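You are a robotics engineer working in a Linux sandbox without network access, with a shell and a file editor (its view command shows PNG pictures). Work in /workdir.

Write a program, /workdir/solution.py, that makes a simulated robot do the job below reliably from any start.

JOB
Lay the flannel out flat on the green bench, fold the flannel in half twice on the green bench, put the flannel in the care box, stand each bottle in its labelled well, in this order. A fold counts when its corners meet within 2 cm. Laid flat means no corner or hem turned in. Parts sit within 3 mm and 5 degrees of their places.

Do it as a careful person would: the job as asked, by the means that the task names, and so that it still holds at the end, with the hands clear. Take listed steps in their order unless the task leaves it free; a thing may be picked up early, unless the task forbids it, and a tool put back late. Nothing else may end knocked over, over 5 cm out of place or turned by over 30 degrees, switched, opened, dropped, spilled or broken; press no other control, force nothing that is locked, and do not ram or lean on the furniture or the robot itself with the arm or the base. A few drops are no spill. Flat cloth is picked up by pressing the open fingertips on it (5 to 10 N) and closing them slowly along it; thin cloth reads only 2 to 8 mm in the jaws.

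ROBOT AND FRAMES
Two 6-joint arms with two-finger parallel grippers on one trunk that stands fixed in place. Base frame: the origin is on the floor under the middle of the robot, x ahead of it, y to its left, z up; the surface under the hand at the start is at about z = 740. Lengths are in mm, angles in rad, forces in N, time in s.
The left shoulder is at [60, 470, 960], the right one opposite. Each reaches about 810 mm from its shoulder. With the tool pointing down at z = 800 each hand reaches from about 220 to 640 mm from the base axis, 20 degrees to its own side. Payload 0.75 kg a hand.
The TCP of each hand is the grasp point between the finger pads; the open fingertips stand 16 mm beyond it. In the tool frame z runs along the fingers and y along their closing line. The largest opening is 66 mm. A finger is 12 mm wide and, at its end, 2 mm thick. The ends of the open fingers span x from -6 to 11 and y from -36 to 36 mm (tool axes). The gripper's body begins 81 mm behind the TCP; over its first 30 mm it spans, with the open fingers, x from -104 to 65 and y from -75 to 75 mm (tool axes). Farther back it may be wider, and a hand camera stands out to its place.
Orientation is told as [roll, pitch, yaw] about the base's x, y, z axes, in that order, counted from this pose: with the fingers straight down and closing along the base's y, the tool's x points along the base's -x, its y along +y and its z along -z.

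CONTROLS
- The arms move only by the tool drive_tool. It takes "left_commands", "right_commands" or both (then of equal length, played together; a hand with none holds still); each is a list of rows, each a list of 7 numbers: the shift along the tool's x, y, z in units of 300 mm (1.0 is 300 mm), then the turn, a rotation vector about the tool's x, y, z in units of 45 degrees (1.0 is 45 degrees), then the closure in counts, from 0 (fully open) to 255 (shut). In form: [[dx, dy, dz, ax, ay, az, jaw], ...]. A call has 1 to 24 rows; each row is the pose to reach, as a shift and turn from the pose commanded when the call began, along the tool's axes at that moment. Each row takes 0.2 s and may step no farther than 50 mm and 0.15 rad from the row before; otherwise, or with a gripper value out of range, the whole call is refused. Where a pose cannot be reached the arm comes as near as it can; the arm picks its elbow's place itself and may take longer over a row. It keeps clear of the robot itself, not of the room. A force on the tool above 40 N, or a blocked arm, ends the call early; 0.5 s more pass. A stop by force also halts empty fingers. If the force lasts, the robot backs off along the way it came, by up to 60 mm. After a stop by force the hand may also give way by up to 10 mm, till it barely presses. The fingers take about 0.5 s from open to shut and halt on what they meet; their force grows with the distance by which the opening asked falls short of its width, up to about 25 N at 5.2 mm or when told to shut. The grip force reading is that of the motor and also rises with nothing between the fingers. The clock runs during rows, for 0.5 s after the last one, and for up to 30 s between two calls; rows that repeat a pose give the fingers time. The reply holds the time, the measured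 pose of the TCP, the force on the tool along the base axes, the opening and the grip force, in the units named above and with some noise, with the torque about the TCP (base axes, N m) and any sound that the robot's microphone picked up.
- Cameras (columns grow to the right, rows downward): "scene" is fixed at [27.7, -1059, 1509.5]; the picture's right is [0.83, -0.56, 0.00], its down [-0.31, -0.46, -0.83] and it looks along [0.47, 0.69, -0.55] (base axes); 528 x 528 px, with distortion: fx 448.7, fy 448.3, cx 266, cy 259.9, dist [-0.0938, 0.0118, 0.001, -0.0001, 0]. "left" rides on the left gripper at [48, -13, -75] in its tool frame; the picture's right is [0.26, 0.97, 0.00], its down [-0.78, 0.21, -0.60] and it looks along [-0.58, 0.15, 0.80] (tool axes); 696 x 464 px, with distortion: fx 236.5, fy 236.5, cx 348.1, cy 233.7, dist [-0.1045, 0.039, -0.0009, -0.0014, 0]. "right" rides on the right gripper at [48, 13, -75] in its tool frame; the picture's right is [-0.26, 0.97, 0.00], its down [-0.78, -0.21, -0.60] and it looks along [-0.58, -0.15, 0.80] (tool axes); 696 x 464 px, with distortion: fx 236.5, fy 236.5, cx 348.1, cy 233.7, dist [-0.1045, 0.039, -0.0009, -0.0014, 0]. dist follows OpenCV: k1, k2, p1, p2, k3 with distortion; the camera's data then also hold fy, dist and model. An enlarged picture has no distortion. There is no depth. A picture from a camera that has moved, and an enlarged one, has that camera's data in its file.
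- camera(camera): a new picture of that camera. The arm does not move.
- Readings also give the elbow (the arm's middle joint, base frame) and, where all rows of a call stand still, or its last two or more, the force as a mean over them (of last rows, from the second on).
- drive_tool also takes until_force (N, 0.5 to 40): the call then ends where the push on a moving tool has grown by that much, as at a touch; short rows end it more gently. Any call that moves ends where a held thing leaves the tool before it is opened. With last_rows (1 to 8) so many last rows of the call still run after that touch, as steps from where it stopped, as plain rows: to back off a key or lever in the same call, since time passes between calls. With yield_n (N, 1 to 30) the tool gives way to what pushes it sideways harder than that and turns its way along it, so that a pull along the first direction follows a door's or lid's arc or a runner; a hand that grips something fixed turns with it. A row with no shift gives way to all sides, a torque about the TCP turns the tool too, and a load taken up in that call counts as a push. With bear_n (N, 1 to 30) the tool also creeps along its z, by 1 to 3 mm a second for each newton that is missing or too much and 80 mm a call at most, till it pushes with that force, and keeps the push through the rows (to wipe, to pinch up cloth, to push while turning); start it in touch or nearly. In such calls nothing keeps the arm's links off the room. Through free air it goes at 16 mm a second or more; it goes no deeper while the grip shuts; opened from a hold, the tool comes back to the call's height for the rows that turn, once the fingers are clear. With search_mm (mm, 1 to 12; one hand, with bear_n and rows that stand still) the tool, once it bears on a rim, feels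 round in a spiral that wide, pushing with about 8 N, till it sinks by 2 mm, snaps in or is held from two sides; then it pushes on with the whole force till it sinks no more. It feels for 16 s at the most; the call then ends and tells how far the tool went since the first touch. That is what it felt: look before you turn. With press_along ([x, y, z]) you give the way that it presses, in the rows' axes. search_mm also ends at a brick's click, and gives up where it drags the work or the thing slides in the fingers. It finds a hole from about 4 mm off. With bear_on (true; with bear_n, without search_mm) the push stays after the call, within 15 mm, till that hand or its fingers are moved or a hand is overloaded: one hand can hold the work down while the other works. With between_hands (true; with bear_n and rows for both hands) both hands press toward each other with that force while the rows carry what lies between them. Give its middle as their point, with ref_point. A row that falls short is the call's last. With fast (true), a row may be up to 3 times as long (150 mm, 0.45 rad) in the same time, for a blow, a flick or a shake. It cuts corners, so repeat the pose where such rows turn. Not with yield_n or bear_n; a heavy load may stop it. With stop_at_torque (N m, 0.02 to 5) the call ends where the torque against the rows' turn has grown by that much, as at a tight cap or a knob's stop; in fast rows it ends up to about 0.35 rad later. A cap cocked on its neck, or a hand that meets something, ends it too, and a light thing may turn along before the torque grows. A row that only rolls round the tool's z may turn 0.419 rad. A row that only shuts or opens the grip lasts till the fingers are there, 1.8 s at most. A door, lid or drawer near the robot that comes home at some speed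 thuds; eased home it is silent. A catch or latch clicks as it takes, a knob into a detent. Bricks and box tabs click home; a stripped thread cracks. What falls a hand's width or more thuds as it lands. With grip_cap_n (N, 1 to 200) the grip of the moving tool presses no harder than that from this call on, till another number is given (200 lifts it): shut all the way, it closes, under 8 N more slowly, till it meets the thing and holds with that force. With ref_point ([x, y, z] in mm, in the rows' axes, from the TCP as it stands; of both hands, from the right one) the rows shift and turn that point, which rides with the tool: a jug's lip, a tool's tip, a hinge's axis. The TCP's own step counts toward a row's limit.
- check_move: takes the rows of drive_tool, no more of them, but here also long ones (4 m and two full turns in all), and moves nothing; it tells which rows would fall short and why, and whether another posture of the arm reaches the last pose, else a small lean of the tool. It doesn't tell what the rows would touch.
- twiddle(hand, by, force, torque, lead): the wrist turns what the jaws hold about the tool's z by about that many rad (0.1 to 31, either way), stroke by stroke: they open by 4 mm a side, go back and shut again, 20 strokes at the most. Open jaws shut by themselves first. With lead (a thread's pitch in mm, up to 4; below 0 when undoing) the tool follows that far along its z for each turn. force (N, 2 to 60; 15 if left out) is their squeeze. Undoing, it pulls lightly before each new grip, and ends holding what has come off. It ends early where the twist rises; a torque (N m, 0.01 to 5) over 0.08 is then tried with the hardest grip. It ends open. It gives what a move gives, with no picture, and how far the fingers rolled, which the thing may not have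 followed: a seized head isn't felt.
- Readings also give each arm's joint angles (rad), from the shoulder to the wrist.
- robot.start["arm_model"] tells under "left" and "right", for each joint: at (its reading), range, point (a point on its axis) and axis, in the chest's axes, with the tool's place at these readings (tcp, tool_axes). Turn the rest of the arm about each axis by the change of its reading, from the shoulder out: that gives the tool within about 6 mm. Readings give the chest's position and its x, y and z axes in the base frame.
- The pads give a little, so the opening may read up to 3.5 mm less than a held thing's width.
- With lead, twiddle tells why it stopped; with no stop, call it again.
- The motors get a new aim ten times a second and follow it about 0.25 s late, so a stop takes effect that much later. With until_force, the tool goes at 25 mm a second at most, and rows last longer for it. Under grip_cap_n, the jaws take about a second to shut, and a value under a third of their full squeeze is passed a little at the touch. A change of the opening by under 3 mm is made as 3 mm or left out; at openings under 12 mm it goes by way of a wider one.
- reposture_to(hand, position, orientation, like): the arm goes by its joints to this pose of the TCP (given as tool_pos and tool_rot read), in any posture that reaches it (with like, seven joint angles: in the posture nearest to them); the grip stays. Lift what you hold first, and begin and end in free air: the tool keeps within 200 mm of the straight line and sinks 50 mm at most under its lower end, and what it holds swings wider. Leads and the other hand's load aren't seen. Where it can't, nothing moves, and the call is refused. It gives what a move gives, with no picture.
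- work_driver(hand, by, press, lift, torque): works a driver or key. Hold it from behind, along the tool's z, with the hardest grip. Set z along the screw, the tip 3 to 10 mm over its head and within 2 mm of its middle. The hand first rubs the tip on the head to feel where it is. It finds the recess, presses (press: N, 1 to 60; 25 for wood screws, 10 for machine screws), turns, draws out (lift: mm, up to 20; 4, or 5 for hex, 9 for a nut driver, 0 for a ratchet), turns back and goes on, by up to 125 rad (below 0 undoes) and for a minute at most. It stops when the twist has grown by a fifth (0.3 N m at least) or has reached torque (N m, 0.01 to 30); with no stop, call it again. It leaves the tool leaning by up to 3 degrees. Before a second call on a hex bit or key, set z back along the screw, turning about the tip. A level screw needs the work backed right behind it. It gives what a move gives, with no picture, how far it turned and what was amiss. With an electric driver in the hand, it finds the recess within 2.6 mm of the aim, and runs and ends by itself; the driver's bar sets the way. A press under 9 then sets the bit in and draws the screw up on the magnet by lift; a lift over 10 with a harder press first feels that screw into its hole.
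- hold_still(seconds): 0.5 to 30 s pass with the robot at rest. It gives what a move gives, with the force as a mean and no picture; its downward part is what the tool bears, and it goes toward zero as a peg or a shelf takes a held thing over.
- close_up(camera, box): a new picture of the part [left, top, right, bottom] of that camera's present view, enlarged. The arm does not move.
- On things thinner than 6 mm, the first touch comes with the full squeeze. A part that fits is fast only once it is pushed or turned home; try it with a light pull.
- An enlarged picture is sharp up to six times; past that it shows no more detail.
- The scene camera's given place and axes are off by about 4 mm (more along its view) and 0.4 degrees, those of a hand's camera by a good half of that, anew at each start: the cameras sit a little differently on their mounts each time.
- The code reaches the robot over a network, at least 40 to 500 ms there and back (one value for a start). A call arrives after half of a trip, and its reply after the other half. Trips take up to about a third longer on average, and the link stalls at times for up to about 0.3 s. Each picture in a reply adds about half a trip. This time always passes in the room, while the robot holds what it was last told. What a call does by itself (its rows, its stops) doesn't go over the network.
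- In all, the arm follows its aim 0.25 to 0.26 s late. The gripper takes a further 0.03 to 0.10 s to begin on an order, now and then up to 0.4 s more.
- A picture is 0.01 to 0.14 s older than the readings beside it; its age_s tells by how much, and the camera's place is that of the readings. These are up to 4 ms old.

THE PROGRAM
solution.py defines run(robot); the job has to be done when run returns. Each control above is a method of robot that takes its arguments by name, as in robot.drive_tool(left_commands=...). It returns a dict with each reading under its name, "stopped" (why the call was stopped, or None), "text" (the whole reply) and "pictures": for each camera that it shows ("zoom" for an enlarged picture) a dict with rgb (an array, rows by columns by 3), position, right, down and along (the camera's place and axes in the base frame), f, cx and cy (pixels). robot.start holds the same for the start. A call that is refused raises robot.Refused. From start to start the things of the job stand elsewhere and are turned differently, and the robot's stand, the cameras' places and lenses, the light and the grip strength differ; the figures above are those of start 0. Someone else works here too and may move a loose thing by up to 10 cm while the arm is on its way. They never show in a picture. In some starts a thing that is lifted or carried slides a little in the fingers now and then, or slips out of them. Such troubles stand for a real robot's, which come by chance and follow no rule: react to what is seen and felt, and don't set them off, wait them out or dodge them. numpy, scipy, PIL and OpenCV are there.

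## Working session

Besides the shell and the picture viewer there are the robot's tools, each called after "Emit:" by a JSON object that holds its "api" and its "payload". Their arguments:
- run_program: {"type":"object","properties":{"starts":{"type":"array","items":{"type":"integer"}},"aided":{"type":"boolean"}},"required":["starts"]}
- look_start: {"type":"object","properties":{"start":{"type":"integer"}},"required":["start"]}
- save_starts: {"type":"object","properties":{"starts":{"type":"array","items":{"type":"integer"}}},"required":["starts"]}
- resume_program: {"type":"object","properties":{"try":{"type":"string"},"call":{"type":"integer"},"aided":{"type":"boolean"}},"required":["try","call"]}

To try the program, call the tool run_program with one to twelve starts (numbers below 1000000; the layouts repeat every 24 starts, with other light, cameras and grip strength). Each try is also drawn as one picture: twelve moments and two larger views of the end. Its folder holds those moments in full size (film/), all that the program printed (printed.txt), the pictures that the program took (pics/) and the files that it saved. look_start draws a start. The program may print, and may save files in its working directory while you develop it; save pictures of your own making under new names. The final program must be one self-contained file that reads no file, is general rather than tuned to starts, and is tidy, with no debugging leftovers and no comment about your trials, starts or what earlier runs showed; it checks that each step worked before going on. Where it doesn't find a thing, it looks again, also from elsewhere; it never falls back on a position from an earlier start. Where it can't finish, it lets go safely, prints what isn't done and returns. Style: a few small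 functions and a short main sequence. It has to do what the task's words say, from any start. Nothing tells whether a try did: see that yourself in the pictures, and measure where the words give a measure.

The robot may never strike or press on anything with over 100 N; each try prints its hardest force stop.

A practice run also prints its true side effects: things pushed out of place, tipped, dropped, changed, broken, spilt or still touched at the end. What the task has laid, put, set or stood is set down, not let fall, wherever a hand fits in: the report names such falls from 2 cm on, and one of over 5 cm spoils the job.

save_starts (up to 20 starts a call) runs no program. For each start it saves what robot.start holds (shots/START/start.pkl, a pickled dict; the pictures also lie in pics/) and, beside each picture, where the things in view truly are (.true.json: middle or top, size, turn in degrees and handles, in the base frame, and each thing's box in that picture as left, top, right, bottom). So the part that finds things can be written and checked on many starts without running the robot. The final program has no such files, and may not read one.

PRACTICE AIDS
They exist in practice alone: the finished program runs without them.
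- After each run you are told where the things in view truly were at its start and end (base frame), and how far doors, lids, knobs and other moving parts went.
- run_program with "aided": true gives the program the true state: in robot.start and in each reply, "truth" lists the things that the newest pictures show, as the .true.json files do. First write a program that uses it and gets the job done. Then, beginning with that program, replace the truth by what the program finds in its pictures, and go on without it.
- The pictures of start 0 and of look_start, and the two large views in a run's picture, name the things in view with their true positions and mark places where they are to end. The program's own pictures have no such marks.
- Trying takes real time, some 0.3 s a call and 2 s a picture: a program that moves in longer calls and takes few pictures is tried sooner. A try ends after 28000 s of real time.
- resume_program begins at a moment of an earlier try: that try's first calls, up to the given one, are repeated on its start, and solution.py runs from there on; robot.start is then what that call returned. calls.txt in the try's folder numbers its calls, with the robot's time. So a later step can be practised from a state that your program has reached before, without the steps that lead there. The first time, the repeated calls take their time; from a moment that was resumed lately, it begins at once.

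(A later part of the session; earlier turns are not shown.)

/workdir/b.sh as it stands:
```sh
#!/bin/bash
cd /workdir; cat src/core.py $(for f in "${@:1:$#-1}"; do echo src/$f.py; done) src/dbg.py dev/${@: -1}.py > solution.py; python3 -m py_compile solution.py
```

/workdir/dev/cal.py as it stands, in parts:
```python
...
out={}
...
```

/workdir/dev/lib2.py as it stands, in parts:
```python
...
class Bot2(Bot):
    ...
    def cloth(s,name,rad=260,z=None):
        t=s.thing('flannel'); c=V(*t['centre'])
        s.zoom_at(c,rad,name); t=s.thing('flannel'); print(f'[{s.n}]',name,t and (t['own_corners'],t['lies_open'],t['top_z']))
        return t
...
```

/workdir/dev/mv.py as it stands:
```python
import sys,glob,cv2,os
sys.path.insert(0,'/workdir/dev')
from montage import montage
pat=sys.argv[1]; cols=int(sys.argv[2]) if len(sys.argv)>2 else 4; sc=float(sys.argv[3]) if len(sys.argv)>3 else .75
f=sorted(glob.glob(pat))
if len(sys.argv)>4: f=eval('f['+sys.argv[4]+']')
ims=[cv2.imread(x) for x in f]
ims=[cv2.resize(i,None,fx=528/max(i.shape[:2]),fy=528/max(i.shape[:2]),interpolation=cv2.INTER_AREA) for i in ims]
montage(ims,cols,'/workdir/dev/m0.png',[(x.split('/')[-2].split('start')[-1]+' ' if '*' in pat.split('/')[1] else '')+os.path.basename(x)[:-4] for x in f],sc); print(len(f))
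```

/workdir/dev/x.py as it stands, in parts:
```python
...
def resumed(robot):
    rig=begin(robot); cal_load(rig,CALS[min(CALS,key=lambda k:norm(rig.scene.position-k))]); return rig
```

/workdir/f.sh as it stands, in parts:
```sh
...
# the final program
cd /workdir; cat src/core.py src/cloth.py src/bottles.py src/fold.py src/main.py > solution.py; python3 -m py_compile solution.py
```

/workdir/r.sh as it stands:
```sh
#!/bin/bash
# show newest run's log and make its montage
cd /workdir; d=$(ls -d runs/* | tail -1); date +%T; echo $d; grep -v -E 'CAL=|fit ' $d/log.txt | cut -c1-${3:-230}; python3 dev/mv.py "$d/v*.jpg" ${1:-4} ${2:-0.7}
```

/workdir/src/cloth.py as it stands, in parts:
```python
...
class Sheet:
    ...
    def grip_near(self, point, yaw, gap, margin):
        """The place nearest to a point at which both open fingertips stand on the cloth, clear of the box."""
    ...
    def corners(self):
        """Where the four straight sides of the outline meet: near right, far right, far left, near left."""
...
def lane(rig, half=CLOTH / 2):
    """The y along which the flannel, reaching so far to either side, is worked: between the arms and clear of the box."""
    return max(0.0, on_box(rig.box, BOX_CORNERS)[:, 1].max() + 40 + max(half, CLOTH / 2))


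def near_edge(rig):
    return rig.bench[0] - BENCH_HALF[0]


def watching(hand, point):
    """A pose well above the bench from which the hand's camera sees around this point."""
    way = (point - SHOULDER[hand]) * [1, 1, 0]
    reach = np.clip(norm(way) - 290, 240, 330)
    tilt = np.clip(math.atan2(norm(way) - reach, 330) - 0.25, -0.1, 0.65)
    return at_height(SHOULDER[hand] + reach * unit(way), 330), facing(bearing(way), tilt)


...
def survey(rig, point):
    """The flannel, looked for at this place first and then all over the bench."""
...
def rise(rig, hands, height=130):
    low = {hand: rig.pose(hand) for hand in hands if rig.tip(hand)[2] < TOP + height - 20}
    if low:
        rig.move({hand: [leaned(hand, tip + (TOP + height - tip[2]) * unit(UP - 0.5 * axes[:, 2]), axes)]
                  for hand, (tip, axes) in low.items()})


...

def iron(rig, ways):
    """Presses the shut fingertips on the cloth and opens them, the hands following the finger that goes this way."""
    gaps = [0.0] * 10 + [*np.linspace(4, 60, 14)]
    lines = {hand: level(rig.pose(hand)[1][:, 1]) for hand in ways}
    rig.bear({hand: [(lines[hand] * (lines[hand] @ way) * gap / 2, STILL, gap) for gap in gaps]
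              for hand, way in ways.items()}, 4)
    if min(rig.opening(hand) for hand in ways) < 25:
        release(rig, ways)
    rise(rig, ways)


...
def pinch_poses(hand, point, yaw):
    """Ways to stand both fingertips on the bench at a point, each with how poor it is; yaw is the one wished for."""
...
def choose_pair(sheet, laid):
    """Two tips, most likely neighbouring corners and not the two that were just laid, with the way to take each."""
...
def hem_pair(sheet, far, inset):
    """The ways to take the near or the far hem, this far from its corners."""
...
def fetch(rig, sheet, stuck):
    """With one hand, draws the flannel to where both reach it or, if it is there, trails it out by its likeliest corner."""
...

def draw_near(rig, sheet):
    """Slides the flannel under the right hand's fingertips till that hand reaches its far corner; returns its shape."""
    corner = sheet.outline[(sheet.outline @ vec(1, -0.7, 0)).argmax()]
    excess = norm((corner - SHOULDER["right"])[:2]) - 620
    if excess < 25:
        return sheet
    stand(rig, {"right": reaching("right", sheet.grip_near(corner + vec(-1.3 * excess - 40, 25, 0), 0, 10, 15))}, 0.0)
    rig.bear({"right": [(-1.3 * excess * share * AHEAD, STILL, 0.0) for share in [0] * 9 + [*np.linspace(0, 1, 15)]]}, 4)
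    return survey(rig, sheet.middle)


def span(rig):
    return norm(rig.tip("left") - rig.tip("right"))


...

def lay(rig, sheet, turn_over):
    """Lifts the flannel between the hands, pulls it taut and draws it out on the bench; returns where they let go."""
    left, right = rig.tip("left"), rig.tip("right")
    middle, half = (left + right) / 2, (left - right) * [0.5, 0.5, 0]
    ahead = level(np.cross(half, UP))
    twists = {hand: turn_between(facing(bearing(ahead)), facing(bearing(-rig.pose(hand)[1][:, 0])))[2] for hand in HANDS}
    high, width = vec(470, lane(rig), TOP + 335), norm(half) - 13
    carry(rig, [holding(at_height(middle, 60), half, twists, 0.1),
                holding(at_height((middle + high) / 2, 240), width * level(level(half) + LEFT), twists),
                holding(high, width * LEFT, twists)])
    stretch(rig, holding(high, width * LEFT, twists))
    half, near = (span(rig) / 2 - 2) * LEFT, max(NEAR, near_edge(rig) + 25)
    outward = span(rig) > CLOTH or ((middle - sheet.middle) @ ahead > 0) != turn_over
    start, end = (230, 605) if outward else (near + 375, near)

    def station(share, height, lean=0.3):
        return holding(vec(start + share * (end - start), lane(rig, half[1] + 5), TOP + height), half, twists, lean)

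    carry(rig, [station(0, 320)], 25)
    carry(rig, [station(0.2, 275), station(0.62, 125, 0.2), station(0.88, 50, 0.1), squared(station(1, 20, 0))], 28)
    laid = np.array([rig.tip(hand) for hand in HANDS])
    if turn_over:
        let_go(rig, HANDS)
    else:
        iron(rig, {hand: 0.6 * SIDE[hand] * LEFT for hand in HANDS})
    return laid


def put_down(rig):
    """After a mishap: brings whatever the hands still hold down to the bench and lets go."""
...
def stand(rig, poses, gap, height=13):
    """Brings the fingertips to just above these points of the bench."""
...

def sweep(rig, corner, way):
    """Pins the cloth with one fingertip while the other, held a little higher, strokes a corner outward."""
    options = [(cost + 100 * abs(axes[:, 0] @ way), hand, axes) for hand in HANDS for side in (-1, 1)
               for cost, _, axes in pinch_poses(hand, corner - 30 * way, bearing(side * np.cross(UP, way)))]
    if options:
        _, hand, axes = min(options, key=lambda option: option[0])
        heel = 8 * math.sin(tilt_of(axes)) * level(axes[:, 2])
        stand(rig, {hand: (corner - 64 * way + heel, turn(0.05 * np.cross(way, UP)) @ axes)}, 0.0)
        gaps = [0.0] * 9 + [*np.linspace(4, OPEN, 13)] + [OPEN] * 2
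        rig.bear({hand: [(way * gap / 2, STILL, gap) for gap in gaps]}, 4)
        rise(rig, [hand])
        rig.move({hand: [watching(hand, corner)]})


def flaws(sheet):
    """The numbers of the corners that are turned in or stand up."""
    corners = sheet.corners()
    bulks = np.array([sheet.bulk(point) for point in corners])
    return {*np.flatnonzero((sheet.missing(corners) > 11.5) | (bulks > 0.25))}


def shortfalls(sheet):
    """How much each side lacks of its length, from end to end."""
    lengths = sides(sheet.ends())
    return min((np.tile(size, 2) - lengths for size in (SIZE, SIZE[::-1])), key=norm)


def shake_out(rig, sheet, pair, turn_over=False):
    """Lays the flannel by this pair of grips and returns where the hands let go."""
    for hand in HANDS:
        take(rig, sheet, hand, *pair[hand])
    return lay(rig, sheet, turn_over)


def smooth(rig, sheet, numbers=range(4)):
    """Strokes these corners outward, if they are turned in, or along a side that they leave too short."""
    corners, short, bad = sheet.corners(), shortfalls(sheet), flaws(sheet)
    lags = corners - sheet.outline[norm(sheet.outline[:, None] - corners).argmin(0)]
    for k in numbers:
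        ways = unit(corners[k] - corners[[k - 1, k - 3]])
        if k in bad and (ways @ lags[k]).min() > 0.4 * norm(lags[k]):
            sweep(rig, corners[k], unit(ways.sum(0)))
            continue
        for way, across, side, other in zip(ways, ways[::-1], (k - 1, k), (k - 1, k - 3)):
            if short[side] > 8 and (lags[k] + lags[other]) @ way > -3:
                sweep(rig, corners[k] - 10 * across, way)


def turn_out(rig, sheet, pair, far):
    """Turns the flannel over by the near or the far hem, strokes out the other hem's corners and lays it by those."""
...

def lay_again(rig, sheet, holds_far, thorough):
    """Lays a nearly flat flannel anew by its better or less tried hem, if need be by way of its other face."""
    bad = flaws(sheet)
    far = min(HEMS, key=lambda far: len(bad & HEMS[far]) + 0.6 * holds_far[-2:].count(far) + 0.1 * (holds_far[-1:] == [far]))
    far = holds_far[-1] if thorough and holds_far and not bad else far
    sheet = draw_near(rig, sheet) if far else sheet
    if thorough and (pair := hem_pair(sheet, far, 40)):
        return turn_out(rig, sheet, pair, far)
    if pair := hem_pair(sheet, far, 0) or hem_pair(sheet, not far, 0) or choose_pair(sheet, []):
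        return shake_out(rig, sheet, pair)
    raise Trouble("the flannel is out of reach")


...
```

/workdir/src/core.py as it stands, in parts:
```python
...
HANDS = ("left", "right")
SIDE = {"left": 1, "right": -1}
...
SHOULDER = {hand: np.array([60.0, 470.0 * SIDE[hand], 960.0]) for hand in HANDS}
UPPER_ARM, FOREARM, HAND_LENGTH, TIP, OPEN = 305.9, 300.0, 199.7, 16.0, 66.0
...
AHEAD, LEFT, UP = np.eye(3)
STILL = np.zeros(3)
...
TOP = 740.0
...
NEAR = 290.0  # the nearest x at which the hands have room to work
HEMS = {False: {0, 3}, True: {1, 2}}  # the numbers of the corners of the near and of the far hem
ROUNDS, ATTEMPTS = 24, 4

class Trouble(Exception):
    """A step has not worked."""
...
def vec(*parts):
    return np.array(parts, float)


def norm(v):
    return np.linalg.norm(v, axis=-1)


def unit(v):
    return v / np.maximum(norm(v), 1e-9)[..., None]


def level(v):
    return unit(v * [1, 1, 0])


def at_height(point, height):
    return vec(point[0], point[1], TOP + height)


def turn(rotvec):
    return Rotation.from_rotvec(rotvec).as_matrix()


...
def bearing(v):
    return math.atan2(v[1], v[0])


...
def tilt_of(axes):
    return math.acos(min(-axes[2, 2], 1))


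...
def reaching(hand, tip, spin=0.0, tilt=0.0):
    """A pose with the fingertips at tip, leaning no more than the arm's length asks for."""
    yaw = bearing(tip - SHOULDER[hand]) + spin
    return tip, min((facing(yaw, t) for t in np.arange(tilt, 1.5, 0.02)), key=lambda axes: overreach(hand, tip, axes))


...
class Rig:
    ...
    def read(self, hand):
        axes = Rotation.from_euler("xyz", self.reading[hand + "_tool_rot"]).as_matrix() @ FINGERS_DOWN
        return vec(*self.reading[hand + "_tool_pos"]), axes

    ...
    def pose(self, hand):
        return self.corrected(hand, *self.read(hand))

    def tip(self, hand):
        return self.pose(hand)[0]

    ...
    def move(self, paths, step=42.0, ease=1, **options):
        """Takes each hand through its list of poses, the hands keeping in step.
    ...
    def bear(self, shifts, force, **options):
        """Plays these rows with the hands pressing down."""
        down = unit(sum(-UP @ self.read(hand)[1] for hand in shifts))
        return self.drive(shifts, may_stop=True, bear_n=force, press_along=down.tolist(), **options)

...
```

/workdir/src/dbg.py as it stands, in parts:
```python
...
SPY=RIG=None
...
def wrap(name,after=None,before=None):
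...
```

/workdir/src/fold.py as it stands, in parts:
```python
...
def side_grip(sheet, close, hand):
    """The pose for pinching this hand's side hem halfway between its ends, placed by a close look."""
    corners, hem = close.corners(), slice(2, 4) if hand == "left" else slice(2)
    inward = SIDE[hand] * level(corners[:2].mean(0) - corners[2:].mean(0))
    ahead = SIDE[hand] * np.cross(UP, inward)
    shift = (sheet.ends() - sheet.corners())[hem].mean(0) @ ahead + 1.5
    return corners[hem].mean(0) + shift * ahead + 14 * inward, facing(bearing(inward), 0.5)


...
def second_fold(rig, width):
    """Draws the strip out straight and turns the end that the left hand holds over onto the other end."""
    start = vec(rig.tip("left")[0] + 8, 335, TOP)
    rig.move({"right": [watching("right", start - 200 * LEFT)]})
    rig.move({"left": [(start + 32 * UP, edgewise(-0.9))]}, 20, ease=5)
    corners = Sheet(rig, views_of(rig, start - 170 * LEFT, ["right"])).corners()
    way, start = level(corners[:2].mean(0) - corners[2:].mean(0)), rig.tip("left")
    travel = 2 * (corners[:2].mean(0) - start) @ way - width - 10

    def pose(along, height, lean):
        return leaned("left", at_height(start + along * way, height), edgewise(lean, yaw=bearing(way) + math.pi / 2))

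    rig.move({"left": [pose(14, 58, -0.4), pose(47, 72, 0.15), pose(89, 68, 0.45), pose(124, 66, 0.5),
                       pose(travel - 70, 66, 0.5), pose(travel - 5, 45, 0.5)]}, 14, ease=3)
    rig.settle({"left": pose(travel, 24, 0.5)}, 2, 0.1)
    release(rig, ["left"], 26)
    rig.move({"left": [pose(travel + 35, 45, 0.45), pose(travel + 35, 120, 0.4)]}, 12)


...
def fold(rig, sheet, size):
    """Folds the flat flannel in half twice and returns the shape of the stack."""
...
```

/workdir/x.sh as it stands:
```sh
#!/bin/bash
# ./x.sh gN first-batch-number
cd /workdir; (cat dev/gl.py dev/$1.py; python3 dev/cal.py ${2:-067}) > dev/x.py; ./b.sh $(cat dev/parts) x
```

View /workdir/dev/m0.png

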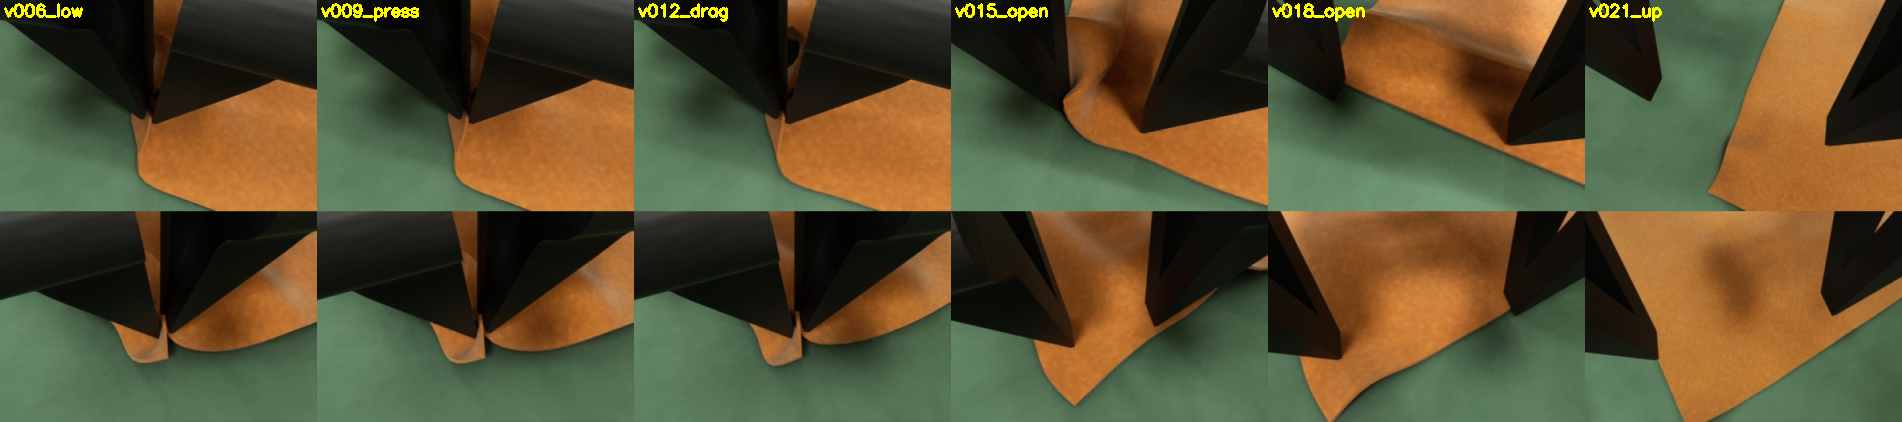

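```bash
cd /workdir && python3 - <<'EOF'
p='src/cloth.py'; s=open(p).read()
def rep(a,b):
    global s
    assert s.count(a)==1,(s.count(a),a); s=s.replace(a,b)
rep('''    else:
        iron(rig, {hand: 0.6 * SIDE[hand] * LEFT for hand in HANDS})
    return laid
''','''    else:
        land(rig, unit((start - end) * AHEAD))
    return laid
''')
rep('''def lay(rig, sheet, turn_over):''','''def land(rig, back):
    """Sets the held corners down sliding back and inward, which brings them under the outer fingers, and irons them out."""
    slides = {hand: 16 * back - 14 * SIDE[hand] * LEFT for hand in HANDS}
    rig.move({hand: [(at_height(rig.tip(hand) + slides[hand], 6), rig.pose(hand)[1])] for hand in HANDS}, 6, may_stop=True)
    rig.bear({hand: [(-share * slides[hand], STILL, 0.0) for share in np.linspace(-0.5, 1, 13).clip(0)] for hand in HANDS}, 4)
    iron(rig, {hand: 0.6 * SIDE[hand] * LEFT for hand in HANDS}, 1)


def lay(rig, sheet, turn_over):''')
rep('''def iron(rig, ways):''','''def iron(rig, ways, wait=10):''')
rep('''    gaps = [0.0] * 10 + [*np.linspace(4, 60, 14)]''','''    gaps = [0.0] * wait + [*np.linspace(4, 60, 14)]''')
rep("max(NEAR, near_edge(rig) + 25)","max(NEAR, near_edge(rig) + 38)")
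rep("start, end = (230, 605) if outward","start, end = (230, max(595, near + 268)) if outward")
a=s.index("def draw_near"); b=s.index("def span(rig)")
s=s[:a]+'''def draw_near(rig, sheet):
    """Pulls the flannel's right side nearer, as far as the bench allows, till its far corner is in reach; returns its shape."""
    far, near = (sheet.outline[(sheet.outline @ vec(x, -0.7, 0)).argmax()] for x in (1, -1))
    pull = min(1.3 * (norm((far - SHOULDER["right"])[:2]) - 625), near[0] - near_edge(rig) - 12, near[0] - NEAR + 25)
    if pull < 25:
        return sheet
    stand(rig, {"right": reaching("right", sheet.grip_near(near + vec(70, 30, 0), 0, 10, 15))}, 0.0)
    rig.bear({"right": [(-(pull + 5) * share * AHEAD, STILL, 0.0) for share in [0] * 9 + [*np.linspace(0, 1, 15)]]}, 4)
    return survey(rig, sheet.middle)


'''+s[b:]
a=s.index("def sweep"); b=s.index("def flaws")
s=s[:a]+'''def sweep(rig, corner, way):
    """Pins the cloth with one fingertip while the other, held a little higher, strokes a corner outward."""
    options = [(cost + 100 * abs(axes[:, 0] @ way), hand, axes) for hand in HANDS for side in (-1, 1)
               for cost, _, axes in pinch_poses(hand, corner - 25 * way, bearing(side * np.cross(UP, way)))
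               if abs(axes[:, 1] @ way) > 0.9]
    if options:
        _, hand, axes = min(options, key=lambda option: option[0])
        way, heel = unit(axes[:, 1] * (axes[:, 1] @ way)), 8 * math.sin(tilt_of(axes)) * level(axes[:, 2])
        stand(rig, {hand: (corner - 66 * way + heel, turn(0.05 * np.cross(way, UP)) @ axes)}, 0.0)
        rows = [(STILL, STILL, 0.0)] * 7 + [(way * lead, STILL, 0.0) for lead in (4, 7)]
        rig.bear({hand: rows + [(way * (7 + gap / 2), STILL, gap) for gap in [*np.linspace(4, OPEN, 13), OPEN, OPEN]]}, 4)
        rise(rig, [hand])
        rig.move({hand: [watching(hand, corner)]})


'''+s[b:]
rep("if short[side] > 8 and (lags[k] + lags[other]) @ way > -3:","if short[side] > 11 and (lags[k] + lags[other]) @ way > -2:")
a=s.index("def lay_again")
s=s[:a]+'''def lay_again(rig, sheet, held_far, thorough):
    """Lays a nearly flat flannel anew: by the hem with the better corners, else the shorter one, or by way of its other face."""
    missing, short = sheet.missing(sheet.corners()), shortfalls(sheet)
    if flaws(sheet):
        far = missing[[1, 2]].max() < missing[[0, 3]].max()
    else:
        far = held_far if thorough else short[1] > short[3]
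    sheet = draw_near(rig, sheet) if far else sheet
    if thorough and (pair := hem_pair(sheet, far, 40)):
        return turn_out(rig, sheet, pair, far)
    if pair := hem_pair(sheet, far, 0) or hem_pair(sheet, not far, 0) or choose_pair(sheet, []):
        return shake_out(rig, sheet, pair)
    raise Trouble("the flannel is out of reach")


def is_flat(sheet, smoothed):
    """Whether no corner or hem is turned in; a soft wave that smoothing has left may shorten one side a little more."""
    wavy = smoothed and sheet.missing(sheet.corners()).max() < 8
    return not flaws(sheet) and (np.sort(shortfalls(sheet))[-2:] < [14, 19 if wavy else 14]).all()


def flatten(rig):
    """Shakes the flannel out and smooths it till it lies flat, and returns its shape."""
    place, areas, laid, held_far, relays, smoothed = vec(450, lane(rig) + 120, TOP), [], [], False, 0, []
    for _ in range(ROUNDS):
        sheet = survey(rig, place)
        place, short, missing = vec(450, lane(rig), TOP), shortfalls(sheet).max(), sheet.missing(sheet.corners()).max()
        if is_flat(sheet, smoothed):
            return sheet
        try:
            if short < 40 and missing < 40 and len(smoothed) < 2 and all(short + missing < before - 6 for before in smoothed):
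                smoothed.append(short + missing)
                smooth(rig, sheet)
                continue
            stubborn, areas, smoothed = smoothed and missing > 14, [*areas, sheet.area], []
            if sheet.area > 80000 and missing < 45 and relays < 4:
                areas, relays = [], relays + 1
                laid = lay_again(rig, sheet, held_far, stubborn or relays % 2 == 0)
            else:
                stuck = relays >= 4 or len(areas) > 3 and max(areas[-3:]) < 1.05 * areas[-4]
                sheet = draw_near(rig, sheet) if sheet.area > 58000 and not (stuck or held_far) else sheet
                if stuck or not (pair := choose_pair(sheet, laid)):
                    areas, laid, relays = [], [], 0
                    fetch(rig, sheet, stuck)
                    continue
                laid = shake_out(rig, sheet, pair)
            held_far = laid[0, 0] > 450
        except Trouble:
            put_down(rig)
    raise Trouble("the flannel does not come to lie flat")
'''
open(p,'w').write(s)
p='src/core.py'; s=open(p).read()
rep("ROUNDS, ATTEMPTS = 24, 4","ROUNDS, ATTEMPTS = 40, 4")
open(p,'w').write(s)
p='src/fold.py'; s=open(p).read()
rep("@ way - width - 10","@ way - width - 1")
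rep("@ ahead + 1.5","@ ahead + 2.5 - 1.5 * SIDE[hand]")
open(p,'w').write(s)
EOF
sed -n '/^\[1[0-2][0-9]/,/^\[134/p' runs/094_start58/log.txt | cut -c1-130 | tail -8; sed -n '126,133p' runs/094_start58/calls.txt | cut -c1-100 | tr '\n' ';'
cat > dev/g54.py <<'EOF'
LIMIT=200
class Abort(Exception): pass
def _lim(*a,**k):
    if time.time()-SPY.t0>LIMIT: raise Abort()
wrap('survey',None,_lim)
def run(robot):
    rig=resumed(robot)
    land(rig,AHEAD if rig.tip('left')[0]<450 else -AHEAD)
    try: flatten(rig)
    except Abort: pass
EOF
./x.sh g54 094
```

```text
[112 t=168 r=252] survey area 48928 sides [ 89. 403. 311. 204.] miss [19.  1. 58.  3.] bulk [0.13, 0.11, 0.0, 0.0] [[429, 49, 744]
[112 t=168 r=252] pair [([432.0, 52.0], 'true', 'end', 0.3, 'c0'), ([594.0, -177.0], 'true', 'end', 0.35, 'c1')]
[117 t=181 r=265] pinch True 38 [('l', [453.0, 39.0], 1.9, 'd', 19)]
[122 t=192 r=284] pinch True 38 [('r', [586.0, -156.0], 2.7, 'd', 9)]
[122 t=192 r=284] lay
[123 t=196 r=296] stretch from 183
[126 t=199 r=302] stretched to 216 [1.9, 2.7] [14.3, -12.4, 5.1] [13.5, 11.4, 4.1]
[134 t=218 r=345] survey area 85640 sides [307. 295. 296. 278.] miss [22.  2.  1. 10.] bulk [0.05, 0.0, 0.0, 0.0] [[324, 125, 741]
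126 198.9 s drive_tool;127 202.4 s drive_tool;128 208.0 s drive_tool;129 213.5 s drive_tool;130 215.1 s drive_tool;131 217.5 s drive_tool;132 217.7 s camera;133 218.1 s camera;
```

Emit:
{"api": "resume_program", "payload": {"try": "094_start58", "call": 128, "aided": true}}

```text
start 58: the program ran to its end; ended at 246 s after 25 calls; force stops 0; side effects: none; picture: runs/104_start58/film.png
truly, at the start (base frame, mm): flannel middle [456.0, 218.0, 766.0], its own corners [[498.0, 197.0, 741.0], [421.0, 123.0, 741.0], [430.0, 179.0, 741.0], [495.0, 365.0, 756.0]], 24% lying open; green bench top [598.0, -80.0, 740.0], turned -90.0 degrees; care box top [468.0, -344.0, 744.0], turned -90.0 degrees; polish bottle middle [757.0, -343.0, 791.0], turned -23.0 degrees; oil bottle middle [651.0, -315.0, 785.0], turned 169.0 degrees; saddle middle [508.0, -880.0, 747.0], turned -95.0 degrees; saddle middle [558.0, -880.0, 747.0], turned -91.0 degrees
truly, at the end (base frame, mm): flannel middle [466.0, -16.0, 742.0], its own corners [[330.0, 145.0, 741.0], [300.0, -140.0, 741.0], [601.0, -183.0, 741.0], [638.0, 108.0, 741.0]], 96% lying open; green bench top [598.0, -80.0, 740.0], turned -90.0 degrees; care box top [468.0, -344.0, 744.0], turned -90.0 degrees; polish bottle middle [757.0, -343.0, 791.0], turned -23.0 degrees; oil bottle middle [651.0, -315.0, 785.0], turned 169.0 degrees; care box middle [468.0, -370.0, 756.0], turned -90.0 degrees
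```

```bash
cd /workdir && ./r.sh 6 0.7 200
```

```text
02:03:36
runs/104_start58
[14 t=225 r=31] survey area 88589 short [24. -0.  6.  9.] miss [12.  1.  1.  4.] bulk [0.01, 0.0, 0.0, 0.0] [[330, 145, 741], [311, -141, 741], [601, -183, 741], [638, 108, 741]] open 0.96 top 759.0
[14 t=225 r=31] mend [ 301.7 -138.6] [-0.8 -0.6]
[24 t=244 r=50] survey area 89404 short [14. -0.  5.  9.] miss [5. 1. 1. 4.] bulk [0.0, 0.0, 0.0, 0.0] [[330, 145, 741], [300, -140, 741], [601, -183, 741], [638, 108, 741]] open 0.96 top 753.0
[25 t=244 r=51] FLAT [[330, 145, 741], [300, -140, 741], [601, -183, 741], [638, 108, 741]] open 0.96 top 753.0 [287, 293, 304, 310, 419, 425]
3
```

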